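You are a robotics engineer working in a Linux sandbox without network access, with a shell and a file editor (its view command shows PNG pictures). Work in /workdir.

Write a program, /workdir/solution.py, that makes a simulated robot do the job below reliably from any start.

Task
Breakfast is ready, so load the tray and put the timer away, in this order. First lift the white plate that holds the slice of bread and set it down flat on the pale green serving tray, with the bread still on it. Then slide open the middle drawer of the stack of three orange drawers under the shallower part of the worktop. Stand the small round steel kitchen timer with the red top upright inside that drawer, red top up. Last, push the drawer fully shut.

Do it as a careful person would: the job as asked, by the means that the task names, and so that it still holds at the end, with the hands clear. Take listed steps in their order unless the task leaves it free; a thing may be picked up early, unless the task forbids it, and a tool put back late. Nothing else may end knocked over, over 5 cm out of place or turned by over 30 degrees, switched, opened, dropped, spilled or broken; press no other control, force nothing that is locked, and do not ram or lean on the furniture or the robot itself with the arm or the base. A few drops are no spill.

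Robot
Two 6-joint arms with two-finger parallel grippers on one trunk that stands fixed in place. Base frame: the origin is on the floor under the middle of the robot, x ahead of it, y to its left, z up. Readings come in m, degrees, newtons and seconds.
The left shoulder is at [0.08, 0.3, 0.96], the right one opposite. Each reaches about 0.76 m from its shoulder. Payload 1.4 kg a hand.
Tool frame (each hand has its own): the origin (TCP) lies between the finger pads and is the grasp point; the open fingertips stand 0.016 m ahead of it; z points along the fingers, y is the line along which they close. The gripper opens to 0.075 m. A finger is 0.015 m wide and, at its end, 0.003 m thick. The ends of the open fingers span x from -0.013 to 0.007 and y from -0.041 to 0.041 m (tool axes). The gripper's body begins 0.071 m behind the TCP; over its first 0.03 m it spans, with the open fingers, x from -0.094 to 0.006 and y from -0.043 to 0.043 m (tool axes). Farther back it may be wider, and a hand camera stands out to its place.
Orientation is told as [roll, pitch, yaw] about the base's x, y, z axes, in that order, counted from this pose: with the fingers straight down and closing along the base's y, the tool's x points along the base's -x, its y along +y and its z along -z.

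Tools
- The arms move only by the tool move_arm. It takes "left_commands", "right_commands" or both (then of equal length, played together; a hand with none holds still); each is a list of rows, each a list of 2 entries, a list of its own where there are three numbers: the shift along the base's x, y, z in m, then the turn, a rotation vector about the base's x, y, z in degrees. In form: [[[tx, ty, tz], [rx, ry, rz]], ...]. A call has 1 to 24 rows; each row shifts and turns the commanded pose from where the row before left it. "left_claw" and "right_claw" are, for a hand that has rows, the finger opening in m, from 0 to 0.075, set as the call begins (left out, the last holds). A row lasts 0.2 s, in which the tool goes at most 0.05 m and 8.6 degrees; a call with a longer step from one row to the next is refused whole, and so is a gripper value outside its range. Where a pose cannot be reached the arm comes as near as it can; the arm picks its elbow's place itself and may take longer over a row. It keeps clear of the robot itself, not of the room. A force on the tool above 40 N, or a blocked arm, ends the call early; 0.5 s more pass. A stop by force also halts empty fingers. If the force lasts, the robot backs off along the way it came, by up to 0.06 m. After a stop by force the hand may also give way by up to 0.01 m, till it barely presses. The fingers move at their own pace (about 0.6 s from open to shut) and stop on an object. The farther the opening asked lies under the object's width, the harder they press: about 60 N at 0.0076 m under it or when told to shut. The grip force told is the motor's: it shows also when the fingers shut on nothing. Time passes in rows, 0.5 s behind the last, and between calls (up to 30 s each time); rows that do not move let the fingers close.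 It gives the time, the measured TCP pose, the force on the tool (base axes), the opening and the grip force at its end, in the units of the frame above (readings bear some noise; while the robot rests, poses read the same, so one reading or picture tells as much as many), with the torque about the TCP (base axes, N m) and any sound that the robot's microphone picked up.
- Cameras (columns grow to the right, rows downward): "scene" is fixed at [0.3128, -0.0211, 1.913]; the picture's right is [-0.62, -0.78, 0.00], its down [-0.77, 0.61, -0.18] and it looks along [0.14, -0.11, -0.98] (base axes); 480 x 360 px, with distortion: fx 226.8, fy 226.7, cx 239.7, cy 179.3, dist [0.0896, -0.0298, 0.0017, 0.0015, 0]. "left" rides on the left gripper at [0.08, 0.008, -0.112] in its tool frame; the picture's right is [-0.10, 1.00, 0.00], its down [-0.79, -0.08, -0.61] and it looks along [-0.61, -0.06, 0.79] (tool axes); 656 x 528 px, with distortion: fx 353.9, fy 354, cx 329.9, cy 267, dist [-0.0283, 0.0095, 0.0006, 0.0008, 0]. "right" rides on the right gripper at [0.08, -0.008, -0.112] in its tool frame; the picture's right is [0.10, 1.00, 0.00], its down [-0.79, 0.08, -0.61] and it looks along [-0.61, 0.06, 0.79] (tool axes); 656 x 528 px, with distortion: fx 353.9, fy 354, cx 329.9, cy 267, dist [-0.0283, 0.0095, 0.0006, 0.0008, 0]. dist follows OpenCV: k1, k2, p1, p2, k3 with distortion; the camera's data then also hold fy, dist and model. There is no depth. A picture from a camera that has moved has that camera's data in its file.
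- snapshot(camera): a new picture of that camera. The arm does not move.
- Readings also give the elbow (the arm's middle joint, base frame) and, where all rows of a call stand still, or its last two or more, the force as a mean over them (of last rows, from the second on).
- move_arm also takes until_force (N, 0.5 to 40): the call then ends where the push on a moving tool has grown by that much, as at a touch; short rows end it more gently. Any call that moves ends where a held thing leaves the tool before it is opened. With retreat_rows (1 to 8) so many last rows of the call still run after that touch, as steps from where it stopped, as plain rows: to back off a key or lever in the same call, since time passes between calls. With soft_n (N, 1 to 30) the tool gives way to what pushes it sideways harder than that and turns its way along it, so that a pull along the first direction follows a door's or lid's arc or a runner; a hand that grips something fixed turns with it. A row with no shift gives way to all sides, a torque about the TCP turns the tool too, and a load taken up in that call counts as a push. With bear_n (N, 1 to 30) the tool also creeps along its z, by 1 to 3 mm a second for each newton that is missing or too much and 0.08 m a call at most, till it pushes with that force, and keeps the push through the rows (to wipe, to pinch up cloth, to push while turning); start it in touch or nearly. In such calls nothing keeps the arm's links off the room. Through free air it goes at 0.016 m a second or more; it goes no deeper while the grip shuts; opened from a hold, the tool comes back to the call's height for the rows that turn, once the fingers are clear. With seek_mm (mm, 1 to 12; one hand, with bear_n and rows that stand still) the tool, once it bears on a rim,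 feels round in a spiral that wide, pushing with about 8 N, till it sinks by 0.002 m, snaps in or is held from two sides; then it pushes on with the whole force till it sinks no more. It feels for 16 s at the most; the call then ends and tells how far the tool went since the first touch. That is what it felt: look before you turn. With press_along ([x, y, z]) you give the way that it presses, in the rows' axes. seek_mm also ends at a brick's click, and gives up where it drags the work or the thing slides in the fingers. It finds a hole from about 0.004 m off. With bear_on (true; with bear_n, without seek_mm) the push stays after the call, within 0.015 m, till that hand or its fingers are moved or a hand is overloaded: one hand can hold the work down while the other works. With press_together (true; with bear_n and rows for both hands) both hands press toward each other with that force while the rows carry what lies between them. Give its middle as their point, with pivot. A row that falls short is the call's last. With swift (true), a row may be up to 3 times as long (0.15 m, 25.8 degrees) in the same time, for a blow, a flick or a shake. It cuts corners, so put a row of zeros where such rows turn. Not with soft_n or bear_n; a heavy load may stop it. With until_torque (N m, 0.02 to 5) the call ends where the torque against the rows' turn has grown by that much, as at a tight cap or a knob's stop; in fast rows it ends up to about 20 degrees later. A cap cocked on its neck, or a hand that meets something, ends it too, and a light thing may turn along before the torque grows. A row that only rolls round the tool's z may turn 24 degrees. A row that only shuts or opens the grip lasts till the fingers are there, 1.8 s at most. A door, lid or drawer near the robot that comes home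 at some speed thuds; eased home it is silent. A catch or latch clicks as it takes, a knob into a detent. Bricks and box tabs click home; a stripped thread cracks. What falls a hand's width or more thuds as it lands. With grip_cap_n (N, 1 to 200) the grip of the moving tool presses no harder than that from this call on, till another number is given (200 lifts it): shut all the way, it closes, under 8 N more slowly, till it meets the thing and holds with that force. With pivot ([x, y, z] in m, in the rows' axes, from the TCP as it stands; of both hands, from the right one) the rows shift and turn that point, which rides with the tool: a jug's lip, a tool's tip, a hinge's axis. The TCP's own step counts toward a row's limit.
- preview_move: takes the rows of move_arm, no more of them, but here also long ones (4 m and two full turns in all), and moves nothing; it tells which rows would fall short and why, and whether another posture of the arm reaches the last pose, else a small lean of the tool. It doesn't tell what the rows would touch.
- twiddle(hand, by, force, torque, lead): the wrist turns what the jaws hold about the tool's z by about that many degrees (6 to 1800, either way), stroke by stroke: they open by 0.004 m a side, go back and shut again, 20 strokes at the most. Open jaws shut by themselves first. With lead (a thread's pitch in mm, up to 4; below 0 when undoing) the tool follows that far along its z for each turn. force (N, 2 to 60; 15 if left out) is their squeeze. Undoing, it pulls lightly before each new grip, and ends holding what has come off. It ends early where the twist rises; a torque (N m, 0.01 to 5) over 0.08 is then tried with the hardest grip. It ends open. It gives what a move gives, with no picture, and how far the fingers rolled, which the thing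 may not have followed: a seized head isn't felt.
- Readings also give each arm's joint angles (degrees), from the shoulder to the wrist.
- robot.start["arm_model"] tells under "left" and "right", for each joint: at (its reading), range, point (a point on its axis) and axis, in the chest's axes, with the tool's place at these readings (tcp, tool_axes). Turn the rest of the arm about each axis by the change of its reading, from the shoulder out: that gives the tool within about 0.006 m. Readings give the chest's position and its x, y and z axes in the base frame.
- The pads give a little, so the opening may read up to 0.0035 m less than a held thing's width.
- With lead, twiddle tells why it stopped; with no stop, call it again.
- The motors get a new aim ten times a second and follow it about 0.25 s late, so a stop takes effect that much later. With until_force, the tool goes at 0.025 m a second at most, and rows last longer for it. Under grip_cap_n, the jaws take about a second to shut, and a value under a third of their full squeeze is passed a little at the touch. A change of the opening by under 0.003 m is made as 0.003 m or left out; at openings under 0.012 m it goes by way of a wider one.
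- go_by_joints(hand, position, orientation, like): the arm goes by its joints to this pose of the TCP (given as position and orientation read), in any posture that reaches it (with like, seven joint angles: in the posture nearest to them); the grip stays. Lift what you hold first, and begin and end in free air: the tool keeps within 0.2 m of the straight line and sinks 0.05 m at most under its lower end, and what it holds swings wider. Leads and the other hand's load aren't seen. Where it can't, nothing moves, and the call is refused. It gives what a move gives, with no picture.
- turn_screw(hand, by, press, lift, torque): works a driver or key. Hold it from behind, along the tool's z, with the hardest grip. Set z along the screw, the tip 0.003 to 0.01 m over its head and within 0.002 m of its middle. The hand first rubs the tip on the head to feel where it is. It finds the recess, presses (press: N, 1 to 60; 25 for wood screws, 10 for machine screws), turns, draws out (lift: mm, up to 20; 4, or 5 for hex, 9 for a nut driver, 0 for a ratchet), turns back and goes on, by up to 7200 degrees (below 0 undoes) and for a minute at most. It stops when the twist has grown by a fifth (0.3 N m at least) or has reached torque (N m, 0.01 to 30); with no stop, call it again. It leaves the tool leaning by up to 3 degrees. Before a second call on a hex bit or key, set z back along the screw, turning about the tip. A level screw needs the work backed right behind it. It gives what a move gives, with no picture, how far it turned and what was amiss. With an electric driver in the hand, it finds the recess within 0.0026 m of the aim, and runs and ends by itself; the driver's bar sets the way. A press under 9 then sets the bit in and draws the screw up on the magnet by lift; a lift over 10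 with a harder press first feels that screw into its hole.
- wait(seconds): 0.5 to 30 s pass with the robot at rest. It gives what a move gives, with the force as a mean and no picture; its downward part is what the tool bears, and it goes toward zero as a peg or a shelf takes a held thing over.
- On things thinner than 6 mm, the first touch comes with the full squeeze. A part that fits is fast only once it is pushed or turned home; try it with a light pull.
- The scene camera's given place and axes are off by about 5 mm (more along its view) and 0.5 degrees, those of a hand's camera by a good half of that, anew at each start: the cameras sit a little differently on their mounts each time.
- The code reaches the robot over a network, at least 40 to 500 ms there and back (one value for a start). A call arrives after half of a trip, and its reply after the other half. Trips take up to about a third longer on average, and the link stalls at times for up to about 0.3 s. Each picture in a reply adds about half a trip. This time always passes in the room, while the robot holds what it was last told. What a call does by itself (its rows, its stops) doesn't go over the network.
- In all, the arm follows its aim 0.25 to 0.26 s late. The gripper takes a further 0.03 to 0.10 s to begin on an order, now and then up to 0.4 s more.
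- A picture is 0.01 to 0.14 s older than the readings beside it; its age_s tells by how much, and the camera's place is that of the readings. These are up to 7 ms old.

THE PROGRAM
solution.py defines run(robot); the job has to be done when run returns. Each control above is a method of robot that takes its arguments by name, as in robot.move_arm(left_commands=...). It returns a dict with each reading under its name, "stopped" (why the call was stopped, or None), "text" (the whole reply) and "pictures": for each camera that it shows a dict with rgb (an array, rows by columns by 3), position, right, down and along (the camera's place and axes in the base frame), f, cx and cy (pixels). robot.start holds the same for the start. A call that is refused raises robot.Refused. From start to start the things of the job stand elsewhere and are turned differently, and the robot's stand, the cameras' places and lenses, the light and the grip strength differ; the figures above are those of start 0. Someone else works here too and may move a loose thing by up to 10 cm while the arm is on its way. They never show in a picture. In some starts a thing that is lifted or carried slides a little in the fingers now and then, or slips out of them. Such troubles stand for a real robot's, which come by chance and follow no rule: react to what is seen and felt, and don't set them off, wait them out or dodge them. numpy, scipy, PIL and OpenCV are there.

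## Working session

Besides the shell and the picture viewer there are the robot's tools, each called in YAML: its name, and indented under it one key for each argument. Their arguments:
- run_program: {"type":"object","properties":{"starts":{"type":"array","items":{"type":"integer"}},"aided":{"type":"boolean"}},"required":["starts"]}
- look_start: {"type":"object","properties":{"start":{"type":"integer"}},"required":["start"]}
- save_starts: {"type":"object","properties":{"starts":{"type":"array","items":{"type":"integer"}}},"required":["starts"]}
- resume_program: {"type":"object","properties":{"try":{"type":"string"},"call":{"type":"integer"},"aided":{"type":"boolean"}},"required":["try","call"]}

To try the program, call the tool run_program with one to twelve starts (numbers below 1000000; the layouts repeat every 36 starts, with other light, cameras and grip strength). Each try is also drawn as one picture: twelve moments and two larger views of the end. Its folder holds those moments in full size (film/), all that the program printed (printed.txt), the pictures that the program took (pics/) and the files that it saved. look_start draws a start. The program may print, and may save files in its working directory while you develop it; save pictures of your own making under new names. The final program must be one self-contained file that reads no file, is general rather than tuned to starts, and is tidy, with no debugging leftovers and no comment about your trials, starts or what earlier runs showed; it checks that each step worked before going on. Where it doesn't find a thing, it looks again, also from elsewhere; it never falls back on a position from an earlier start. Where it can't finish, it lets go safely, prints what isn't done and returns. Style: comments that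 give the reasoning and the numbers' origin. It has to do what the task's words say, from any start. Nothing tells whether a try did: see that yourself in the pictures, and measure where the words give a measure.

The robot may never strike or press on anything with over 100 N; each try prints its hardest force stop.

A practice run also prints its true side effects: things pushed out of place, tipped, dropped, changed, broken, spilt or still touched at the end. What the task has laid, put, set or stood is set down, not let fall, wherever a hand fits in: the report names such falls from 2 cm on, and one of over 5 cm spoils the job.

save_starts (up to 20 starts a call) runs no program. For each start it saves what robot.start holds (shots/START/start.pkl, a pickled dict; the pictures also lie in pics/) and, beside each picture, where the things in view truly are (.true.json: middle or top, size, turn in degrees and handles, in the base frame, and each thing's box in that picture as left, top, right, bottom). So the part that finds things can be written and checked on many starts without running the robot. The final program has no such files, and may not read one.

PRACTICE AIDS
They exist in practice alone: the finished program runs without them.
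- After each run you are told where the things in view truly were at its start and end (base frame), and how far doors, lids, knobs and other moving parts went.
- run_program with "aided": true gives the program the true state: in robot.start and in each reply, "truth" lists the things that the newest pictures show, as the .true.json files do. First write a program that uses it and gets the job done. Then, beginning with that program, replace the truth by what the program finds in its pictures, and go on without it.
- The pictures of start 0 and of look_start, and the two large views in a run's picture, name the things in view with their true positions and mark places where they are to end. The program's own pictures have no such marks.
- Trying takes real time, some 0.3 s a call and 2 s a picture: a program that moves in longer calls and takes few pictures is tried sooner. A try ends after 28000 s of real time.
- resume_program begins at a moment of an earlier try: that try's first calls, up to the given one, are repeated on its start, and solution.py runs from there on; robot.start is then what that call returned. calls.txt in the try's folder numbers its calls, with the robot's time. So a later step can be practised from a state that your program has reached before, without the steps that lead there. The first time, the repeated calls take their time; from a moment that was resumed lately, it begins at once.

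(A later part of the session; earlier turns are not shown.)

```bash
cd /workdir/dev; cat p4_job.py
```

```text
# ---------------------------------------------------------------- the job

OPEN = 0.075
RIM_OPENING = 0.03      # lets the upper finger pass over the rim while the lower one skims the stone
RIM_DEPTH = 0.025       # a grip this deep holds the plate level and stays clear of the bread
GRIP_TO_PLATE = PLATE_RADIUS - RIM_DEPTH + TIP * np.cos(np.radians(RIM_SLOPE))
# Radius, height and side step of the two looks at the rim; the step brings all of it into view.
RIM_VIEWS = (0.14, 0.065, 0.04), (0.125, 0.025, 0.035)
DRAWER_DRAG = 4.5       # N, from how far it bends the wrist: 9 mm a newton at the fingertip
HOOK_TILT = 62          # the steepest finger that reaches the back of the slit
TIMER_GRIP = 0.022      # above the foot: on the steel body, below the dial, the tips off the ground
GRIP_TO_CAP = (CAP_HEIGHT - TIMER_GRIP) * UP
TIMER_LOAD = dict(force=TIMER_WEIGHT * UP, at=(0, 0, 0))
CARRY_HEIGHT = WORKTOP + TIMER_GRIP + 0.03


def parked(hand, yaw=80):
    """Folded, high and turned outward, the arm hides nothing of the worktop."""
    return np.array([yaw * SIDE[hand], -25, 125, 45, 0, 0.0])


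class Job:
    def __init__(self, robot):
        self.robot = robot
        self.arms = {hand: Arm(robot, hand) for hand in SIDE}
        self.corner = self.heading = None       # the kitchen frame
        self.timer = self.tray = None
        self.taken = None                       # the pose in which the timer was gripped
        self.opening = 0.0                      # how far the drawer is out
        self.face, self.top = FRONT, PANEL_TOP  # its shut front as the hand's readings have it

    # ------------------------------------------------------------ places and ways

    def at(self, x, y, z):
        """Kitchen frame to base frame."""
        return self.corner + turn(self.heading) @ (x, y, z)

    def local(self, point):
        return turn(-self.heading) @ (point - self.corner)

    def furniture(self):
        parts = [((0, -2, WORKTOP - SLAB), (1, 0, WORKTOP)), ((0.02, -2, 0), (1, -0.01, WORKTOP)),
                 ((STEP, 0, WORKTOP - SLAB), (1, 2, WORKTOP)), ((FRONT, 0, 0), (1, 2, WORKTOP)),
                 ((0.45, -2, 0), (1, 2, 2))]    # kettle, tap and wall cabinets
        return TRUNK + [box(self.corner, self.heading, *part) for part in parts]

    def drawer(self):
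        """Front and sides of the drawer as far as it is out."""
        face = FRONT - self.opening
        parts = [((face, MIDDLE - 0.21, 0.39), (face + PANEL, MIDDLE + 0.21, PANEL_TOP))]
        parts += [((face, y - 0.01, 0.43), (FRONT, y + 0.01, 0.66)) for y in (MIDDLE - 0.19, MIDDLE + 0.19)]
        return [box(self.corner, self.heading, *part) for part in parts]

    def things(self):
        a, b = TRAY_HALF
        boxes = [box(self.tray[:2], self.tray[2], (-a, -b, WORKTOP), (a, b, TRAY_TOP))]
        if self.timer is not None and self.timer[2] == WORKTOP:
            boxes.append(box(self.timer, self.heading, (-0.03, -0.03, WORKTOP), (0.03, 0.03, WORKTOP + TIMER_HEIGHT)))
        return boxes

    def travel(self, arm, goal, claw=None):
        """Moves the empty hand to a set of joint angles, by way of another one if that is safer."""
        boxes = self.furniture() + self.drawer() + self.things()

        def tightest(a, b):
            return min(clearance(arm.hand, q, boxes, tips=True) for q in np.linspace(a, b, 14))

        needed = min(0.05, tightest(arm.q, arm.q), tightest(goal, goal)) - 0.005
        random = np.random.default_rng(0)
        detours = np.clip((arm.q + goal) / 2 + random.normal(size=(300, 6)) * (30, 35, 30, 30, 15, 15),
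                          LOWEST + 10, HIGHEST - 10)
        for via in [goal, *sorted(detours, key=lambda q: np.linalg.norm(q - arm.q) + np.linalg.norm(q - goal))]:
            if tightest(arm.q, via) >= needed and tightest(via, goal) >= needed:
                break
        else:
            raise Unfinished('no free way for the %s arm' % arm.hand)
        log('travel', arm.hand, goal.round(), 'direct' if via is goal else via.round())  #D
        for q in ([] if via is goal else [via]) + [goal]:
            if not arm.follow(arm.arc(q, 0.045), claw=claw):
                raise Unfinished('the %s arm met something on its way' % arm.hand)

    @staticmethod
    def is_parked(arm):
        return np.abs(arm.q - parked(arm.hand)).max() < 5

    def park(self, arm):
        if not self.is_parked(arm):
            self.travel(arm, parked(arm.hand))

    def back_off(self, arm):
        """Over the worktop, draws the fingers back along themselves and lifts the hand; then parks it."""
        if arm.position[2] > WORKTOP - 0.05:
            arm.go(arm.position - 0.04 * arm.axes[:, 2], step=0.012, free=False)
            arm.go(arm.position + max(0, WORKTOP + 0.14 - arm.position[2]) * UP)
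        self.park(arm)

    def give_up(self):
        """Clears the hands. The plate rests between calls; a held timer goes back to where it stood."""
        for arm in self.arms.values():
            if arm.holds() and arm.width > TIMER_RADIUS:
                position, axes = self.taken
                for point in (arm.position, position):
                    arm.go(np.append(point[:2], position[2] + 0.04), axes, free=False, **TIMER_LOAD)
                self.set_down(arm)
            elif arm.holds():
                arm.grip(arm.width + 0.01)
            if self.tray is not None and not self.is_parked(arm):
                self.back_off(arm)

    # ------------------------------------------------------------ looking

    def look(self, camera):
        return self.robot.snapshot(camera=camera)['pictures'][camera]

    def views(self):
        """The scene camera twice, then each hand's camera across the worktop from high up."""
        yield self.look('scene')
        yield self.look('scene')
        for arm in self.arms.values():
            for yaw in (30, 0, -30):
                arm.jump(parked(arm.hand, yaw) + (0, 20, -30, 25, 0, 0))
                yield self.look(arm.hand)
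            arm.jump(parked(arm.hand))

    def locate(self, name, finder, enough):
        """Looks till the finder's outline is at least that complete."""
        for pic in self.views():
            found, quality = finder(pic)
            log('locate', name, found, round(quality, 2))  #D
            if quality >= enough:
                for arm in self.arms.values():
                    if not self.is_parked(arm):
                        arm.jump(parked(arm.hand))
                return found
        raise Unfinished('the %s was not found' % name)

    def see_tray(self, pic):
        stone = np.array([self.at(x, y, WORKTOP) for x in np.linspace(0.17, 0.45, 8) for y in np.linspace(-0.25, 0.25, 8)])
        pose, quality = find_tray(pic, stone, self.at(0.22, -0.45, 0), 0.3)
        pose[2] = self.heading + (pose[2] - self.heading + 90) % 180 - 90
        return pose, quality

    def see_plate(self, pic):
        return find_plate(pic, self.at(0.22, -0.25, 0), 0.5)

    def see_timer(self, pic):
        """The foot of the upright timer, on the worktop or in the open drawer."""
        foot, quality = find_timer(pic, self.at(0.2, -0.1, WORKTOP), 0.5)
        x, y, _ = self.local(foot)
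        sightings = [(foot, quality if x > (STEP if y > 0.01 else 0) - 0.01 else 0)]
        if self.opening:
            sightings.append(find_timer(pic, self.at(FRONT - self.opening / 2, MIDDLE, DRAWER_FLOOR), 0.17))
        return max(sightings, key=lambda sighting: sighting[1])

    def survey(self):
        # Straight up is free wherever the hands start; from there they pass over all that is near.
        for arm in self.arms.values():
            arm.go(arm.position + 0.16 * UP, attitude(0, 25, 0))
            arm.jump(parked(arm.hand))
        pose = self.locate('worktop', find_worktop, 0.6)
        self.corner, self.heading = np.append(pose[:2], 0), pose[2]

    # ------------------------------------------------------------ the plate

    def load_tray(self):
        for _ in range(5):
            plate = self.locate('plate', self.see_plate, 0.55)
            self.tray = self.locate('tray', self.see_tray, 0.35)
            self.timer = self.locate('timer', self.see_timer, 0.4)
            # Flat on the tray's floor, the plate's rim stays within the tray's rim.
            offset = turn(-self.tray[2])[:2, :2] @ (plate - self.tray[:2])
            log('plate in tray', offset)  #D
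            if np.all(np.abs(offset) < np.array(TRAY_HALF) - PLATE_RADIUS):
                return
            arm, heading, spin = self.plan_plate(plate)
            grasp = self.take_plate(arm, plate, heading, spin)
            if grasp is not None:
                self.deliver_plate(arm, heading, spin, *grasp)
            self.back_off(arm)
        raise Unfinished('the plate did not get onto the tray')

    @staticmethod
    def rim_pose(centre, heading, spin, radius=PLATE_RADIUS - RIM_DEPTH, height=-0.0155, aside=0.0):
        """The pose that has the lower fingertip at that radius, that height from the rim's top and
        that far toward the camera's side."""
        axes = attitude(heading, 90 - RIM_SLOPE - 2, spin)
        tip = np.array([-aside, np.sign(spin) * (RIM_OPENING / 2 + 0.003), TIP])
        return centre - radius * turn(heading) @ X + height * UP - axes @ tip, axes

    def tray_spot(self):
        """A little beyond the tray's middle, so that the low gripper body comes down inside its rim."""
        return np.append(self.tray[:2], PLATE_TOP) + 0.035 * turn(self.tray[2]) @ X

    def tray_heading(self, heading):
        """Toward the tray's length, as far as that goes without turning the bread much."""
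        return heading + np.clip(self.tray[2] - heading, -18, 18)

    def plan_plate(self, plate):
        centre = np.append(plate, PLATE_TOP)
        boxes = TRUNK + self.things()

        def worth(choice):
            hand, heading, spin = choice
            low = [self.rim_pose(centre, heading, spin, *place) for place in ((0.075,), (0.12,), RIM_VIEWS[-1])]
            carried = [self.rim_pose(centre + t * (self.tray_spot() - centre) + 0.06 * UP,
                                     heading + t * (self.tray_heading(heading) - heading), spin) for t in (0, 0.3, 1)]
            return (min(room(hand, low, boxes, RIM_OPENING), room(hand, carried, TRUNK + self.things()[1:], 0))
                    - 0.0002 * abs(heading - self.tray[2]))

        hand, heading, spin = best = max(itertools.product(SIDE, self.heading + np.arange(-90, 61, 5), (90, -90)), key=worth)
        log('plan plate', best, worth(best))  #D
        if worth(best) < -0.02:
            raise Unfinished("the plate's rim is out of reach")
        return self.arms[hand], heading, spin

    def take_plate(self, arm, plate, heading, spin):
        """Pinches the rim. Gives the hand's turn error and the scene camera's place error, or None."""
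        seen = np.append(plate, PLATE_TOP)
        self.travel(arm, inverse(arm.hand, *self.rim_pose(seen, heading, spin, 0.17, 0.12)), claw=RIM_OPENING)
        centre, twist = seen, np.eye(3)
        # The readings were seen up to 33 mm off, mostly in height.
        for view, span in zip(RIM_VIEWS, (0.036, 0.012)):
            position, axes = self.rim_pose(centre, heading, spin, *view)
            arm.go(position, twist @ axes)
            found, normal, quality = find_rim(self.look(arm.hand), arm.position + twist @ (centre - arm.position), span)
            log('rim', found, normal, round(quality, 2), true='side plate')  #D
            if quality < 0.35 or self.disturbed(plate):
                return None
            # The plate lies level, so a tilt in the picture is the error of the hand's reading.
            twist = rotation(np.degrees(np.cross(UP, normal)))
            centre = arm.position + twist.T @ (found - arm.position)
            log('   centre', centre)  #D
        position, axes = self.rim_pose(centre, heading, spin, 0.118, 0.005)
        arm.go(position, twist @ axes)
        arm.settle(self.rim_pose(centre, heading, spin, 0.118)[0], twist @ axes, step=0.01)
        position, axes = self.rim_pose(centre, heading, spin)
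        arm.go(position, twist @ axes, step=0.01, free=False)
        log('in', (arm.position - position) * 1000, true='side plate')  #D
        arm.grip(0.0)
        log('grip', arm.width, arm.position, true='side plate')  #D
        # The rim reads 4 mm thick well inside the pads, and about 1 mm when only its edge is caught.
        if not 0.0034 < arm.width < 0.01:
            arm.grip(RIM_OPENING)
            return None
        return axes.T @ twist @ axes, centre - seen

    def disturbed(self, plate):
        """Whether the plate or the timer beside it is now plainly somewhere else."""
        pic = self.look('scene')
        sightings = (*self.see_plate(pic), plate, 0.55), (*self.see_timer(pic), self.timer, 0.4)
        log('   scene', sightings)  #D
        return any(quality > enough and np.linalg.norm(now - before) > 0.02 for now, quality, before, enough in sightings)

    def deliver_plate(self, arm, heading, spin, twist, error):
        """Carries the plate to the tray and lets go. It is set down after each way, and only then is
        the tray looked at again, in case it was moved meanwhile."""
        for _ in range(4):
            tray, quality = self.see_tray(self.look('scene'))
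            log('   tray', tray, round(quality, 2))  #D
            if quality > 0.4 and np.linalg.norm(tray[:2] - self.tray[:2]) > 0.02:
                self.tray = tray
            start = arm.position + GRIP_TO_PLATE * turn(heading) @ X
            start[2] = PLATE_TOP + error[2]
            way = self.tray_spot() + error - start
            if np.linalg.norm(way) < 0.025:
                break
            self.hop(arm, start, way, heading, self.tray_heading(heading), spin, twist)
            log('hop', arm.width, arm.position, true='side plate')  #D
            if not arm.holds():
                return
            heading = self.tray_heading(heading)
            # Commanded to where it rests, the hand neither bears the plate nor presses on it.
            for _ in range(2):
                arm.go(arm.position - 0.002 * UP, attitude(heading, 90 - RIM_SLOPE - 1.5, spin) @ twist, free=False)
                log('down', arm.width, arm.position, true='side plate')  #D
        arm.grip(0.014)
        log('open', arm.width, arm.position, true='side plate')  #D

    @staticmethod
    def hop(arm, start, way, heading, final_heading, spin, twist):
        """Lifts, carries and sets down in one call. Bearing the plate takes a lead of 6 to 8 cm, and
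        an arm that comes to rest that far from its command is stopped as blocked."""
        rows = np.arange(1, 23)
        shares = np.r_[np.zeros(5), ease(10), np.ones(4)]
        # 4 cm up clears the tray's 19 mm rim by more than the lead is ever wrong.
        lifts = np.interp(rows, (2, 6, 17, 20, 22), (0, 0.04, 0.04, 0.012, TRAY_FLOOR - WORKTOP))
        path = []
        for share, lift in zip(shares, lifts):
< truncated lines 289-331 >
...         return
        raise Unfinished('the drawer is out of reach')

    def touch_front(self, arm, expected):
        """Feels for the drawer's face 2 cm under its top edge; gives its kitchen x."""
        arm.settle(*self.hook_pose(expected - 0.03, PANEL_TOP - 0.022, HOOK_TILT), within=0.004)
        if not arm.feel(turn(self.heading) @ X, 0.075):
            raise Unfinished("the drawer's front is not where it was seen")
        x = self.fingertip(arm)[0]
        log('front', self.fingertip(arm), robot_force(arm), true='drawers')  #D
        arm.go(*self.hook_pose(x - 0.015, PANEL_TOP - 0.022, HOOK_TILT), free=False)
        return x

    def open_drawer(self):
        self.plan_drawer()
        arm = self.arms[self.hook[0]]
        self.travel(arm, inverse(arm.hand, *self.hook_pose(FRONT - 0.07, PANEL_TOP, HOOK_TILT)), claw=OPEN)
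        self.face = front = self.touch_front(arm, FRONT)
        # The readings are some millimetres off, so the slit is also tried higher and lower.
        for _ in range(5):
            top = self.top
            if not any(self.pry(arm, front, top + rise) for rise in (0, 0.01, -0.01, 0.02, -0.02, 0.005, -0.005)):
                break
            if self.draw_out(arm):
                return
            # The finger slipped off somewhere: sweep the drawer to where it can be felt for.
            self.push_in(arm)
            front = self.touch_front(arm, self.face - 0.03)
        raise Unfinished('the finger got no hold on the drawer')

    def pry(self, arm, front, top):
        """Slides a finger into the slit and steepens it. Its back bears on the drawer above and
        keeps that shut, while its tip drags the front out by a centimetre. That makes room for
        a second stroke, in which the tip goes down behind the front."""
        arm.go(*self.hook_pose(front - 0.03, top + GAP / 2 + 0.004, HOOK_TILT))
        arm.settle(*self.hook_pose(front - 0.008, top + GAP / 2 + 0.002, HOOK_TILT), step=0.01)
        arm.feel(turn(self.heading) @ (0.96, 0, -0.28), 0.042)
        x, _, z = self.fingertip(arm)
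        log('slit', self.fingertip(arm), x - front, robot_force(arm), true='drawers')  #D
        if x - front < 0.6 * PANEL:
            arm.go(*self.hook_pose(front - 0.02, z + 0.004, HOOK_TILT), free=False)
            return False
        press = dict(force=-3 * UP, at=self.hook_tip(), free=False)
        for stroke in range(4):
            arm.go(*self.hook_pose(x - 0.002, z - 0.001 - 0.002 * bool(stroke), HOOK_TILT), **press)
            if not stroke:
                self.top = self.fingertip(arm)[2]
            behind = self.fingertip(arm)[2] < self.top - 0.003
            log('top', self.fingertip(arm), behind, robot_force(arm), true='drawers')  #D
            self.lever(arm, x - 0.001, press)
            if behind:
                break
            arm.go(*self.hook_pose(x - 0.012, self.top + 0.003, HOOK_TILT), step=0.015, free=False)
            log('flat', self.fingertip(arm), robot_force(arm), true='drawers')  #D
            arm.go(*self.hook_pose(x - 0.002, self.top + 0.001, HOOK_TILT), free=False)
            log('in', self.fingertip(arm), robot_force(arm), true='drawers')  #D
        for back, tilt in ((0.02, 40), (0.07, 36)):
            arm.go(*self.hook_pose(x - back, self.top - 0.015, tilt), step=0.006, **press)
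            log('lever', self.fingertip(arm), robot_force(arm), true='drawers')  #D
        return True

    def lever(self, arm, x, press):
        """Steepens the finger whose tip is at x till the slit has forced that back by 1 cm. It
        wedges there, so it is turned in small steps from where it has got to, and drawn back by
        1 mm for each degree that it lags."""
        wall, aim = x, HOOK_TILT
        for _ in range(12):
            now, _, z = self.fingertip(arm)
            tilt = np.degrees(np.arccos(-arm.axes[2, 2]))
            log('   step', tilt, self.fingertip(arm), robot_force(arm), true='drawers')  #D
            if tilt < 34 or now < wall - 0.011:
                break
            back = 0.001 * max(0, tilt - aim)
            x, aim = min(x, now + 0.001) - back, tilt - 4
            arm.go(*self.hook_pose(x, z + back / 2, aim), **press)

    def slide(self, arm, x, tilt, step):
        """Moves the finger to kitchen x, 2 cm below the front's top."""
        arm.go(*self.hook_pose(x, self.top - 0.022, tilt), step=step, free=False)

    def draw_out(self, arm):
        # So flat a finger holds only while pressed down. Now there is room to let go of the front,
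        # stand the finger up and reach well down behind it.
        x, _, z = self.fingertip(arm)
        arm.go(*self.hook_pose(x + 0.01, z, 27), free=False, step=0.015)
        log('stood', self.fingertip(arm), robot_force(arm), true='drawers')  #D
        self.slide(arm, x + 0.01, 25, 0.006)
        log('deep', self.fingertip(arm), robot_force(arm), true='drawers')  #D
        # The runners' drag would bend the wrist and lift the finger out. So the commands lead by
        # that drag, which is corrected from the lag, and press down a little.
        drag = DRAWER_DRAG
        for out, tilt in ((0.14, 15), (self.pull - 0.04, self.pull_tilt), (self.pull, self.pull_tilt)):
            x = self.face + PANEL - out
            arm.go(*self.hook_pose(x, self.top - 0.025, tilt), force=turn(self.heading) @ (-drag, 0, -1.5),
                   at=self.hook_tip(), free=False, step=0.015)
            log('out', self.fingertip(arm), x, drag, robot_force(arm), true='drawers')  #D
            drag = np.clip(drag + (self.fingertip(arm)[0] - x) / 0.009, 0, 12)
        # Centred on the front and shut lightly, the fingers tell whether it came along, and how far.
        arm.go(arm.position + (OPEN - PANEL) / 2 * turn(self.heading) @ X, free=False)
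        arm.grip(PANEL - 0.006)
        thickness = arm.width
        self.opening = self.face + PANEL / 2 - self.local(arm.position)[0]
        log('squeeze', thickness, arm.squeeze, self.opening, true='drawers')  #D
        arm.grip(OPEN)
        arm.go(arm.position + 0.07 * UP, free=False)
        self.park(arm)
        return thickness > PANEL - 0.003

    def push_in(self, arm):
        """Pushes the drawer to 3 cm from shut, slowly, so that what stands in it stays put."""
        # Far out there is no room between the front and the robot, so the open hand first takes
        # the front between its fingers from above and pushes with the outer one.
        x = self.face - self.opening + (PANEL + OPEN) / 2
        self.travel(arm, inverse(arm.hand, *self.hook_pose(x, self.top + 0.08, self.pull_tilt)), claw=OPEN)
        arm.settle(*self.hook_pose(x, self.top + 0.025, self.pull_tilt), within=0.004)
        self.slide(arm, x, self.pull_tilt, 0.01)
        self.slide(arm, self.face - 0.14 + OPEN, 15, 0.01)
        log('half shut', self.fingertip(arm), true='drawers')  #D
        front = self.fingertip(arm)[0] - OPEN
        arm.go(arm.position - 0.015 * turn(self.heading) @ X, free=False)
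        arm.go(arm.position + 0.07 * UP)
        arm.go(*self.hook_pose(front - 0.04, self.top + 0.05, 35))
        self.slide(arm, front - 0.04, 35, 0.02)
        log('before', self.fingertip(arm), true='drawers')  #D
        self.slide(arm, self.face - 0.1, 55, 0.008)
        self.slide(arm, self.face - 0.025, HOOK_TILT, 0.008)
        log('pushed', self.fingertip(arm), true='drawers')  #D
        self.opening = 0.0

    def shut_drawer(self):
        arm = self.arms[self.hook[0]]
        self.push_in(arm)
        # The arm gives about 1 mm a newton here, so aiming past the face is a light push.
        for beyond in (0.008, 0.016, 0.024):
            self.slide(arm, self.face + beyond, HOOK_TILT, 0.001)
            log('home', self.fingertip(arm), robot_force(arm), true='drawers')  #D
            self.slide(arm, self.face - 0.02, HOOK_TILT, 0.01)
            shut = self.touch_front(arm, self.face) > self.face - 0.002
            if shut:
                break
        arm.go(*self.hook_pose(self.face - 0.07, PANEL_TOP, HOOK_TILT))
        self.park(arm)
        if not shut:
            raise Unfinished('the drawer does not go home')

    # ------------------------------------------------------------ the timer

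    def plan_timer(self, spots):
        """Gives the room left, the hand, the tilt, the headings for taking and putting, and one of
        the spots. The timer stays upright only if it is set down with the tilt it was taken with;
        past 50 degrees the hand's camera would reach the ground."""
        def best_heading(hand, tilt, foot):
            boxes = TRUNK + self.things()[:1] if foot[2] == WORKTOP else self.furniture() + self.drawer()
            way = [np.append(foot[:2], z) for z in np.linspace(foot[2] + TIMER_GRIP, CARRY_HEIGHT, 2 if foot[2] == WORKTOP else 6)]
            radial = bearing(foot - shoulder(hand))
            return max((room(hand, [(point, attitude(radial + aside, tilt, 0)) for point in way], boxes)
                        - 0.0001 * abs(aside), radial + aside) for aside in range(-60, 61, 15))

        plans = []
        for hand, tilt in itertools.product(SIDE, range(26, 51, 4)):
            taking, heading = best_heading(hand, tilt, self.timer)
            for i, spot in enumerate(spots if taking > -0.05 else spots[:1]):
                putting, inward = best_heading(hand, tilt, spot)
                plans.append((min(taking, putting) + 0.1 * (taking + putting) - 0.0004 * tilt - 0.0005 * i,
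                              taking, putting, hand, tilt, heading, inward, spot))
        return max(plans, key=lambda plan: plan[0])[1:]

    def take_timer(self, arm, axes):
        """Steers the open hand round the timer by its camera (6 mm to spare a side) and grips."""
        grasp = self.timer + TIMER_GRIP * UP
        self.travel(arm, inverse(arm.hand, grasp - 0.1 * axes[:, 2] + 0.05 * UP, axes), claw=OPEN)
        # From close by only the cap's dim side shows, which makes it seem up to 2 cm too far off.
        # So the last look corrects the aim only along the line on which the fingers close.
        for back, span, trust in ((0.1, 0.045, (1, 1, 1)), (0.075, 0.02, (1, 1, 1)), (0.04, 0.03, (0, 1, 0))):
            arm.settle(grasp - back * axes[:, 2], axes, within=0.004, step=0.015)
            cap = find_cap(self.look(arm.hand), grasp + GRIP_TO_CAP, span)
            log('cap', cap, arm.position, arm.q[2], true='kitchen timer')  #D
            if cap is None:
                return False
            miss = axes.T @ (cap - GRIP_TO_CAP - grasp) * trust
            if back < 0.05 and abs(miss[1]) > 0.01:
                return False
            grasp = grasp + axes @ miss
        arm.go(grasp, axes, step=0.01, free=False)
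        log('round', (arm.position - grasp) * 1000, arm.q[2], true='kitchen timer')  #D
        arm.grip(0.0)
        log('grip', arm.width, arm.position, true='kitchen timer')  #D
        if abs(arm.width - 2 * TIMER_RADIUS) < 0.006:
            return True
        arm.grip(OPEN)
        return False

    @staticmethod
    def carry(arm, position, axes):
        """Moves the hand that holds the timer. False if that slipped out of it."""
        for _ in range(3):
            if arm.settle(position, axes, within=0.006, step=0.02, **TIMER_LOAD) or not arm.holds():
                return arm.holds()
        raise Unfinished('the loaded hand met something on its way')

    def stand_timer(self, arm, spot, axes):
        """Carries the held timer to a spot and sets it down, unless it slips out on the way."""
        self.taken = arm.position, arm.axes
        lifted = arm.position + 0.03 * UP
        # 9 cm over the spot is clear however far the timer has slid in the fingers.
        above = np.append(spot[:2], min(lifted[2], spot[2] + 0.09))
        for pose in ((lifted, arm.axes), (np.append(spot[:2], lifted[2]), axes), (above, axes)):
            if not self.carry(arm, *pose):
                return
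            log('carry', arm.width, arm.position, arm.sag, true='kitchen timer')  #D
        cap = find_cap(self.look(arm.hand), arm.position + GRIP_TO_CAP, 0.06)
        log('in hand', None if cap is None else cap - arm.position)  #D
        if cap is not None:
            # The hand's height reading was seen up to 2 cm off here.
            arm.go(arm.position - max(0, cap[2] - CAP_HEIGHT - spot[2] - 0.025) * UP, axes, 0.01, free=False, **TIMER_LOAD)
        self.set_down(arm)
        arm.go(np.append(arm.position[:2], max(0.8, arm.position[2])), axes)

    def set_down(self, arm):
        """Lowers the timer till it stands, lets go and lifts the hand off it."""
        axes = arm.axes
        if not arm.feel(-UP, 0.1, firm=1.6, **TIMER_LOAD):
            raise Unfinished('the timer found nothing to stand on')
        log('floor', arm.position, true='kitchen timer')  #D
        arm.go(arm.position - 0.002 * UP, free=False)
        arm.grip(OPEN)
        log('let go', arm.position, true='kitchen timer')  #D
        arm.go(arm.position - 0.02 * axes[:, 2] + 0.07 * UP, axes, step=0.012, free=False)
        log('off', arm.position, true='kitchen timer')  #D

    def stow_timer(self):
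        inside = [self.at(x, MIDDLE + y, DRAWER_FLOOR) for y in (0, 0.05, -0.05) for x in (0.04, 0.07, 0.01)]
        relay = self.at(0.05, -0.05, WORKTOP)
        for _ in range(7):
            self.timer = self.locate('upright timer', self.see_timer, 0.4)
            if self.timer[2] < WORKTOP:
                return
            plan = self.plan_timer(inside)
            # Only the worktop's corner is sure to be in reach of the hand that reaches the drawer.
            if min(plan[:2]) < 0.005 and np.linalg.norm(self.timer - relay) > 0.025:
                plan = self.plan_timer([relay])
            log('plan timer', plan)  #D
            taking, putting, hand, tilt, heading, inward, spot = plan
            # The pads are long enough for a grip that falls 2 cm short of the lifted pose.
            if taking < -0.045 or putting < -0.01:
                raise Unfinished('the timer is out of reach')
            arm = self.arms[hand]
            if self.take_timer(arm, attitude(heading, tilt, 0)):
                self.stand_timer(arm, spot, attitude(inward, tilt, 0))
            self.back_off(arm)
        raise Unfinished('the timer did not get into the drawer')


def run(robot):
    robot = spy(robot)  #D
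    job = Job(robot)
    steps = [('plate on the tray', job.load_tray), ('drawer open', job.open_drawer),
             ('timer in the drawer', job.stow_timer), ('drawer shut', job.shut_drawer)]
    try:
        job.survey()
        while steps:
            steps[0][1]()
            del steps[0]
    except (Unfinished, robot.Refused) as trouble:
        print('Not done: %s (%s).' % (', '.join(name for name, _ in steps), trouble))
        try:
            job.give_up()
        except (Unfinished, robot.Refused) as trouble:
            print('The hands could not be cleared (%s).' % trouble)
```

```bash
cd /workdir/dev; cat p2_see.py
```

```text
# ---------------------------------------------------------------- seeing

def project(pic, points):
    """Pixel columns and rows of base-frame points (OpenCV lens model)."""
    c = (points - np.array(pic['position'])) @ np.array([pic['right'], pic['down'], pic['along']]).T
    x, y = c[..., 0] / c[..., 2], c[..., 1] / c[..., 2]
    k1, k2, p1, p2, k3 = pic.get('dist', np.zeros(5))
    r = x * x + y * y
    gain = 1 + r * (k1 + r * (k2 + r * k3))
    u = pic['f'] * (x * gain + 2 * p1 * x * y + p2 * (r + 2 * x * x)) + pic['cx']
    v = pic.get('fy', pic['f']) * (y * gain + p1 * (r + 2 * y * y) + 2 * p2 * x * y) + pic['cy']
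    # Far outside the field of view the lens polynomial folds back into the picture.
    seen = (r < 2.2) & (c[..., 2] > 0)
    return np.where(seen, u, -9), np.where(seen, v, -9)


def sample(pic, layer, points):
    """A layer of the picture at base-frame points (rows x columns x 3); NaN out of view."""
    u, v = project(pic, points)
    return cv2.remap(layer, u.astype(np.float32), v.astype(np.float32), cv2.INTER_LINEAR,
                     borderValue=float('nan'))


def log_colours(pic):
    """Logarithms of red, green and blue: their differences do not depend on light or colour cast."""
    return cv2.split(np.log(cv2.GaussianBlur(pic['rgb'].astype(np.float32), (0, 0), 0.8) + 12))


def placed(poses, points):
    """A shape's points at each of the poses (x, y, yaw)."""
    c, s = np.cos(np.radians(poses[:, 2:])), np.sin(np.radians(poses[:, 2:]))
    x, y, z = points.T
    return np.stack([poses[:, :1] + c * x - s * y, poses[:, 1:2] + s * x + c * y, z + 0 * c], -1)


def contrast(pic, layer, outer, inner, cap):
    """How much higher the layer is at the inner points than at the outer ones, as a share of cap.
    Capping each pair lets a long faint outline win over a short strong one, and an arm that hides
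    a part costs only that part."""
    return np.nan_to_num(np.clip((sample(pic, layer, inner) - sample(pic, layer, outer)) / cap, -1, 1))


def fit(score, centre, span, step):
    """The pose with the highest score, and that score: a grid first, then ever closer trials round
    the best 25. The score is told how far from an outline to sample, which shrinks with them."""
    step = np.array(step, float)
    axes = [c + s * np.arange(-round(w / s), round(w / s) + 1) if s else [c] for c, w, s in zip(centre, span, step)]
    poses = np.stack(np.meshgrid(*axes), -1).reshape(-1, len(step))
    random = np.random.default_rng(0)
    for scale in (1, 0.7, 0.5, 0.35, 0.25, 0.15, 0.1):
        reach = step[0] * max(scale, 0.35)
        scores = np.concatenate([score(part, reach) for part in np.array_split(poses, len(poses) // 4000 + 1)])
        best = poses[np.argsort(-scores)[:25]]
        trials = np.repeat(best, 40, 0)
        poses = np.vstack([best, trials + 0.4 * scale * step * random.normal(size=trials.shape)])
    return best[0], scores.max()


def strip(start, end, z, n):
    """n points along a level line, and the unit normal on its right."""
    a, b = np.array([*start, z]), np.array([*end, z])
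    return np.linspace(a, b, n), np.tile(np.cross(b - a, UP) / np.linalg.norm(b - a), (n, 1))


def ring(radius, z, n=40):
    a = np.linspace(0, 2 * np.pi, n, endpoint=False)
    return np.column_stack([radius * np.cos(a), radius * np.sin(a), np.full(n, z)])


def find_worktop(pic):
    """Pose of the outer corner of the worktop's step. The stone is far bluer than the orange wood
    and the tan floor that show beyond its edge."""
    red, _, blue = log_colours(pic)
    blue[redness(pic) > 0.2] = np.nan      # the timer may stand at the edge

    def score(poses, reach):
        # A camera beyond an edge sees the slab's side face too, so the outline is the lower edge.
        eye = turn(-poses[0, 2]) @ (pic['position'] - np.append(poses[0, :2], 0))
        lower = np.array([eye[0] < STEP, eye[1] > 0, eye[0] < 0]) & (reach < 0.012)
        z = WORKTOP - SLAB * lower
        edges = [strip((STEP, 0.45), (STEP, 0.01), z[0], 18), strip((STEP - 0.01, 0), (0.01, 0), z[1], 7),
                 strip((0, -0.01), (0, -0.55), z[2], 22)]
        line, out = (np.vstack(part) for part in zip(*edges))
        sides = placed(poses, line + reach * out), placed(poses, line - reach * out)
        return (contrast(pic, blue, *sides, 0.25) + contrast(pic, blue - red, *sides, 0.1)).mean(1) / 2

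    return fit(score, (0.45, 0, 0), (0.25, 0.6, 60), (0.015, 0.015, 3))


def find_plate(pic, centre, span, top=PLATE_TOP):
    """The white disc is bluer than its shadow and what it stands on, and bluer than the bread."""
    red, _, blue = log_colours(pic)

    def score(poses, reach):
        rim = [placed(poses, ring(PLATE_RADIUS + side * max(reach, 0.005), top)) for side in (1, -1)]
        bread = [placed(poses, ring(radius, top)) for radius in (0.033, PLATE_RADIUS - 0.018)]
        return (contrast(pic, blue, *rim, 0.2) + contrast(pic, blue - red, *rim, 0.1)
                + contrast(pic, blue - red, *bread, 0.15)).mean(1) / 3

    pose, quality = fit(score, (*centre[:2], 0), (span, span, 0), (0.01, 0.01, 0))
    return pose[:2], quality


def find_rim(pic, centre, span):
    """The plate's rim in a hand camera's slanting view: its centre and upward normal. The normal
    shows how the hand is truly turned. The plate is pinker than the stone and the shadow round it,
    and its near edge, seen 3 mm under the top, is lighter than that shadow."""
    red, green, blue = log_colours(pic)
    pink = cv2.GaussianBlur(red + blue - 2 * green, (0, 0), 1.5)
    rim = ring(PLATE_RADIUS, 0, 72)
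    near = np.clip(rim @ turn(bearing(pic['position'] - centre)) @ X / PLATE_RADIUS - 0.4, 0, 0.3) / 0.3
    rim[:, 2] = -0.003 * near

    def score(poses, reach):
        u, v = project(pic, poses[:, None, :3] + rim + (poses[:, 3:] @ rim[:, :2].T)[..., None] * UP)
        du, dv = (np.roll(w, -1, 1) - np.roll(w, 1, 1) for w in (u, v))
        across = reach / np.maximum(np.hypot(du, dv), 1e-6)

        def rise(layer, cap, scale):
            """Sampled across the outline in the picture, where a metre of reach is scale pixels."""
            inner, outer = (cv2.remap(layer, np.float32(u + side * across * dv), np.float32(v - side * across * du),
                                      cv2.INTER_LINEAR, borderValue=float('nan')) for side in (scale, -scale))
            return np.nan_to_num(np.clip((inner - outer) / cap, -1, 1))
        light = near * rise(green, 0.35, 700) + (1 - near) * 0.6 * np.abs(rise(green, 0.06, 500))
        return (0.65 * rise(pink, 0.035, 1000) + 0.35 * light).mean(1)

    pose, quality = fit(score, (*centre, 0, 0), (span, span, span, 0.08, 0.08), (0.009, 0.009, 0.004, 0.04, 0.04))
    normal = np.append(-pose[3:], 1)
    return pose[:3], normal / np.linalg.norm(normal), quality


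def find_tray(pic, stone, centre, span):
    """The tray is less blue than the stone (by 0.11 in logs). Floor, wood and bread are so too, but
    redder than the stone; the green cloth by the sink is darker (by 0.2 to 0.4)."""
    layers = log_colours(pic)
    red, green, blue = (layer - np.nanmedian(sample(pic, layer, stone[None])) for layer in layers)
    pale_green = np.clip((green - blue) / 0.08, 0, 1) * (green - red > -0.015) * (green > -0.25)
    a, b = TRAY_HALF
    edges = [strip((a, 0.04 - b), (a, b - 0.04), TRAY_TOP, 8), strip((a - 0.04, b), (0.04 - a, b), TRAY_TOP, 12),
             strip((-a, b - 0.04), (-a, 0.04 - b), TRAY_TOP, 8), strip((0.04 - a, -b), (a - 0.04, -b), TRAY_TOP, 12)]
    line, out = (np.vstack(part) for part in zip(*edges))

    def score(poses, reach):
        return contrast(pic, pale_green, placed(poses, line + reach * out), placed(poses, line - reach * out), 1).mean(1)

    return fit(score, (*centre[:2], 0), (span, span, 90), (0.016, 0.016, 5))


def redness(pic):
    """High on the timer's top. Orange wood has as much red, but far more green than blue."""
    red, green, blue = log_colours(pic)
    return red - green - np.abs(green - blue)


def find_timer(pic, centre, span):
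    """The foot of a timer that stands upright at the centre's height, from its red disc."""
    layer = redness(pic)

    def score(poses, _):
        sides = [placed(poses, ring(TIMER_RADIUS + d, centre[2] + CAP_HEIGHT, 16)) for d in (0.01, -0.012)]
        return contrast(pic, layer, *sides, 1.5).mean(1)

    pose, quality = fit(score, (*centre[:2], 0), (span, span, 0), (0.008, 0.008, 0))
    return np.append(pose[:2], centre[2]), quality


def find_cap(pic, expected, span):
    """The middle of the timer's red top in a hand camera, or None if it is not within span of where
    it is expected. The two upright planes that graze it give its bearing and, as its radius is
    known, its distance."""
    eye = np.array(pic['position'])
    lens = np.array([[pic['f'], 0, pic['cx']], [0, pic.get('fy', pic['f']), pic['cy']], [0, 0, 1]])
    heading = bearing(expected - eye)
    layer = redness(pic)
    # The sheen at the top's edges is paler than its middle; nothing round it passes 0.2.
    _, labels = cv2.connectedComponents((layer > 0.3).astype(np.uint8))
    strong = np.bincount(labels[layer > 0.6], minlength=1)
    for label in np.argsort(-strong)[:3]:
        if strong[label] < 200:
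            break
        pixels = np.argwhere(labels == label)[:, ::-1].astype(float)
        flat = cv2.undistortPoints(pixels[:, None], lens, np.array(pic.get('dist', np.zeros(5))))[:, 0]
        rays = np.c_[flat, np.ones(len(flat))] @ np.array([pic['right'], pic['down'], pic['along']]) @ turn(heading)
        angles = np.arctan2(rays[:, 1], rays[:, 0])
        left, right = np.percentile(angles, (99.9, 0.1))
        slope = np.mean(rays[:, 2] / np.hypot(rays[:, 0], rays[:, 1]))
        level = turn(heading + np.degrees(left + right) / 2) @ X
        cap = eye + CAP_RADIUS / np.sin((left - right) / 2) * (level + slope * UP)
        if np.linalg.norm(cap - expected) < span:
            return cap
    return None
```

```bash
cd /workdir/dev; cat p3_plan.py; cat dbg.py; cat build.sh; cat sm.sh ed.py
```

```text
# ---------------------------------------------------------------- keeping clear

# Balls (x, y, z, radius in the tool frame) round the gripper's body, the wrist motor and the camera.
HAND_BALLS = np.array([[x, y, -0.092, 0.028] for x in (-0.018, -0.07) for y in (-0.02, 0.02)]
                      + [[-0.044, 0, -0.13, 0.036], [0.08, 0, -0.122, 0.024], [0.03, 0, -0.125, 0.012]])


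def box(origin, yaw, low, high):
    """A box between two corners given in a frame at origin, turned by yaw."""
    low, high = np.array(low), np.array(high)
    return np.append(origin[:2], 0) + turn(yaw) @ (low + high) / 2, turn(yaw), (high - low) / 2


# The robot's shoulder plate, its column and the camera's mast, as the scene camera shows them.
TRUNK = [box((0, 0), 0, (-0.06, -0.42, 0.86), (0.18, 0.42, 0.89)),
         box((0, 0), 0, (-0.05, -0.07, 0), (0.12, 0.07, 0.86)),
         box((0, 0), 0, (-0.05, -0.03, 0.89), (0.01, 0.03, 2))]


def clearance(hand, q, boxes, width=0.075, tips=False):
    """Least distance from the arm to the boxes. Fingertips are left out where they are meant to touch."""
    position, axes, (top, elbow, pitch, sway) = forward(hand, q)
    fingers = [[-0.012, side * (width / 2 + 0.012), -0.052, 0.02] for side in (1, -1)]
    if tips:
        fingers += [[0, side * width / 2, 0, 0.02] for side in (1, 0, -1)]
    balls = np.vstack([HAND_BALLS, fingers])
    centres = np.vstack([position + balls[:, :3] @ axes.T, [sway, (top + 3 * elbow) / 4], np.linspace(elbow, pitch, 6)])
    radii = np.r_[balls[:, 3], 0.04, 0.04, 0.05, [0.04] * 5]
    return min((np.linalg.norm(np.maximum(np.abs((centres - middle) @ sides) - half, 0), axis=1) - radii).min()
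               for middle, sides, half in boxes)


def room(hand, poses, boxes, width=0.075):
    """How much room the tightest of the poses has, in m; a degree left in a joint counts as 3 mm.
    More than 0.04 m is no better, and an arm nearly stretched is hard to steer."""
    least = 0.04
    for pose in poses:
        q = inverse(hand, *pose)
        short = np.linalg.norm(forward(hand, q)[0] - pose[0])
        least = min(least, 0.003 * joint_margin(within_range(q) if q[2] < LOWEST[2] else q), 0.002 * (q[2] - 26) - short)
        if least > -0.02:
            least = min(least, clearance(hand, q, boxes, width))
    return least




# ======== dev only
import pickle
class Spy:
    def __init__(s,r): s.r=r; s.start=r.start; s.Refused=r.Refused; s.last=r.start; s.n=0; s.truth={}; s.take(r.start); s.pics=[]
    def take(s,x):
        for t in x.get('truth') or []: s.truth[t['name']+('T' if 'top' in t else '')]=t
    def __getattr__(s,k):
        f=getattr(s.r,k)
        def g(**a):
            x=f(**a); s.n+=1; s.take(x)
            if 't' in x: s.last=x
            if k=='snapshot':
                p=dict(x['pictures'][a['camera']]); p.pop('rgb'); s.pics.append((s.n,a['camera'],p,{k:v for k,v in s.last.items() if k not in('pictures','text','truth','arm_model')},dict(s.truth))); pickle.dump(s.pics,open('pics.pkl','wb'))
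            if k!='snapshot':
                with open('trace.txt','a') as fh:
                    for h in SIDE:
                        if a.get(h+'_commands') or a.get('hand')==h:
                            print(s.n,k,h,len(a.get(h+'_commands',[])),'t',x['t'],'p',x[h+'_position'],'q',x[h+'_joint angles'],'F',x[h+'_wrist_force'],'w',x[h+'_width'],file=fh)
            if x.get('stopped'): log('STOP',x['stopped'][:130])
            for l in x['text'].split('\n'):
                if 'sound' in l or 'short' in l or 'thud' in l or 'heard' in l: log('TXT',l[:150])
            return x
        return g
np.set_printoptions(precision=4,suppress=True,linewidth=200,legacy='1.25')
SPY=None
def spy(r):
    global SPY; SPY=Spy(r); return SPY
def robot_force(arm): return SPY.last[arm.hand+'_wrist_force']
def log(*a,true=None):
    T=SPY.truth if SPY else {}; x=''
    if true=='drawers' and T: x=[T.get(n,{}).get('now') for n in('linen drawer','cutlery drawer')]
    elif true in T: x='| %s tilt %s'%(T[true]['centre'],T[true]['tilt'])
    print('[%d]'%(SPY.n if SPY else 0),*[round(v,4) if isinstance(v,float) else v for v in a],x,file=open('log.txt','a') if SPY else None)

def lag(arm,pose,q):
    d=pose[0]-arm.position
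    print('   lag %.3f'%np.linalg.norm(d),d.round(3),'ang %.1f'%np.linalg.norm(Rotation.from_matrix(pose[1]@arm.axes.T).as_rotvec(degrees=True)),(q-arm.q).round(1),arm.stopped and 'STOP',file=open('trace.txt','a'))
cd /workdir/dev
cat p0_head.py p1_arm.py p2_see.py p3_plan.py p4_job.py dbg.py > lib.py
if [ "$1" = final ]; then cat p0_head.py p1_arm.py p2_see.py p3_plan.py p4_job.py | grep -v '#D$' > ../solution.py; else cat lib.py $1 > ../solution.py; fi
python3 -m py_compile ../solution.py
# sm.sh run pattern
for d in /workdir/runs/$1_*; do echo "== $(basename $d)"; grep -E "$2" $d/log.txt | cut -c1-${3:-140}; done
def sub(f,a,b,cnt=1):
    s=open(f).read(); assert a in s,(f,a); open(f,'w').write(s.replace(a,b,cnt))
```

```bash
cd /workdir/dev; sed -n 280,335p p4_job.py; cat ../runs/040_start1009/log.txt | grep -v '  feel' | cut -c1-170
```

```text
    def hop(arm, start, way, heading, final_heading, spin, twist):
        """Lifts, carries and sets down in one call. Bearing the plate takes a lead of 6 to 8 cm, and
        an arm that comes to rest that far from its command is stopped as blocked."""
        rows = np.arange(1, 23)
        shares = np.r_[np.zeros(5), ease(10), np.ones(4)]
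        # 4 cm up clears the tray's 19 mm rim by more than the lead is ever wrong.
        lifts = np.interp(rows, (2, 6, 17, 20, 22), (0, 0.04, 0.04, 0.012, TRAY_FLOOR - WORKTOP))
        path = []
        for share, lift in zip(shares, lifts):
            toward = heading + share * (final_heading - heading)
            position = start + share * way - GRIP_TO_PLATE * turn(toward) @ X + (lift - 0.004) * UP
            path.append(inverse(arm.hand, position, attitude(toward, 90 - RIM_SLOPE, spin) @ twist))
        arm.follow(path, free=False, force=np.outer(np.interp(rows, (20, 22), (1, 0.5)), PLATE_WEIGHT * UP),
                   at=attitude(0, 90 - RIM_SLOPE, spin).T @ (GRIP_TO_PLATE * X))
        if arm.stopped and arm.holds():
            arm.jump(arm.q)     # the arm sank after the stop, so its command has to be set anew

    # ------------------------------------------------------------ the drawer

    def hook_tip(self):
        """The open hand's upper fingertip, in the tool frame."""
        return np.array([0, -np.sign(self.hook[2]) * OPEN / 2, TIP])

    def hook_pose(self, x, z, tilt):
        """The pose that has that fingertip at kitchen x and z."""
        _, y, spin = self.hook
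        axes = attitude(self.heading, tilt, spin)
        return self.at(x, y, z) - axes @ self.hook_tip(), axes

    def fingertip(self, arm):
        """Kitchen place of that fingertip."""
        return self.local(arm.point(self.hook_tip()))

    def plan_drawer(self):
        """Chooses the hand and the place on the front, then how far it can pull and with what tilt."""
        boxes = self.furniture()

        def worth(hook):
            self.hook = hook
            poses = [self.hook_pose(FRONT - out, z, tilt)
                     for out, z, tilt in ((0.04, 0.69, HOOK_TILT), (0.0, 0.66, HOOK_TILT), (0.03, 0.68, 34), (0.04, 0.66, 25), (0.12, 0.655, 15))]
            return room(hook[0], poses, boxes) - 0.02 * abs(hook[1] - MIDDLE) - 0.001 * (hook[2] == 90)

        self.hook = max(itertools.product(SIDE, MIDDLE + np.arange(-0.12, 0.13, 0.04), (90, -90)), key=worth)
        log('plan drawer', self.hook, worth(self.hook))  #D
        if worth(self.hook) > 0:
            for out, tilt in itertools.product((0.37, 0.35, 0.33, 0.31, 0.29), (20, 10, 0, -10)):
                if room(self.hook[0], [self.hook_pose(FRONT + PANEL - out - shy, z, tilt)
                                       for shy, z in ((0, 0.655), (0, 0.74))], boxes) > 0.025:
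                    self.pull, self.pull_tilt = out, tilt
                    log('pull', out, tilt)  #D
                    return
        raise Unfinished('the drawer is out of reach')

    def touch_front(self, arm, expected):
        """Feels for the drawer's face 2 cm under its top edge; gives its kitchen x."""
[5] locate worktop [ 0.4503  0.2774 -1.5577] 1.0 
[6] locate plate [0.6489 0.1268] 0.85 
[7] locate tray [ 0.6853 -0.1694 -0.1037] 0.69 
[8] locate timer [0.4939 0.2297 0.914 ] 0.67 
[8] plate in tray [-0.0369  0.2962] 
[8] plan plate ('right', 8.442260007098827, 90) 0.0383 
[8] travel right [ 59.  37.  64.  23. -45. -65.] direct 
[12] rim [0.6459 0.1462 0.9699] [-0.0622 -0.0829  0.9946] 0.64 | [0.65, 0.14, 0.924] tilt 0
[13]    scene ((array([0.649 , 0.1269]), 0.83036405, array([0.6489, 0.1268]), 0.55), (array([0.4942, 0.2294, 0.914 ]), 0.661554, array([0.4939, 0.2297, 0.914 ]), 0.4)) 
[13]    centre [0.6423 0.1413 0.9548] 
[15] rim [0.6404 0.1472 0.9681] [-0.0523 -0.0916  0.9944] 0.75 | [0.65, 0.14, 0.924] tilt 0
[16]    scene ((array([0.6491, 0.1266]), 0.8582854, array([0.6489, 0.1268]), 0.55), (array([0.4941, 0.2294, 0.914 ]), 0.6623989, array([0.4939, 0.2297, 0.914 ]), 0.4)) 
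[16]    centre [0.638  0.1431 0.9564] 
[19] in [ 0.054  -1.0519 -1.7973] | [0.65, 0.14, 0.924] tilt 0
[20] grip 0.0046 [0.5566 0.1299 0.9581] | [0.655, 0.141, 0.927] tilt 3
[21]    tray [ 0.6851 -0.1699 -0.3358] 0.72 
[22] hop 0.0046 [ 0.6189 -0.1545  0.9549] | [0.717, -0.152, 0.928] tilt 1
[23] down 0.0046 [ 0.6193 -0.1544  0.9542] | [0.717, -0.152, 0.928] tilt 1
[24] down 0.0046 [ 0.6195 -0.1538  0.9536] | [0.718, -0.152, 0.928] tilt 2
[25]    tray [ 0.6847 -0.1699 -0.1499] 0.57 
[26] open 0.0145 [ 0.6195 -0.1539  0.9533] | [0.718, -0.152, 0.927] tilt 0
[28] travel right [-80. -25. 125.  45.   0.   0.] direct 
[31] locate plate [ 0.7146 -0.168 ] 0.98 
[32] locate tray [ 0.6847 -0.1697 -0.2452] 0.7 
[33] locate timer [0.4939 0.2295 0.914 ] 0.67 
[33] plate in tray [0.0299 0.0019] 
[33] plan drawer ('left', 0.24900000000000003, 90) 0.0334 
[33] pull 0.37 10 
[33] travel left [ 40.  78.  96. -49. -36. -67.] direct 
[39] front [0.1509 0.2483 0.6545] [-7.5, -2.4, 6.9] [-0.0, 0.0]
[50] slit [0.1508 0.2505 0.6872] -0.0001 [-9.8, -4.0, 8.5] [-0.0, 0.0]
[60] slit [0.151  0.2487 0.699 ] 0.0001 [-11.6, -2.8, 8.7] [-0.0, 0.0]
[68] slit [0.151  0.2473 0.6767] 0.0001 [-12.5, -3.4, 9.0] [-0.0, 0.0]
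[78] slit [0.1518 0.2503 0.7116] 0.001 [-15.7, -4.5, 12.2] [-0.0, 0.0]
[86] slit [0.1509 0.2477 0.6676] -0.0 [-10.2, -2.5, 7.7] [-0.0, 0.0]
[96] slit [0.1513 0.2496 0.6916] 0.0004 [-11.4, -1.4, 7.9] [-0.0, 0.0]
[107] slit [0.1509 0.2477 0.6845] 0.0001 [-9.8, -2.9, 7.9] [-0.0, 0.0]
[108] travel left [ 80. -25. 125.  45.   0.   0.] direct 
```

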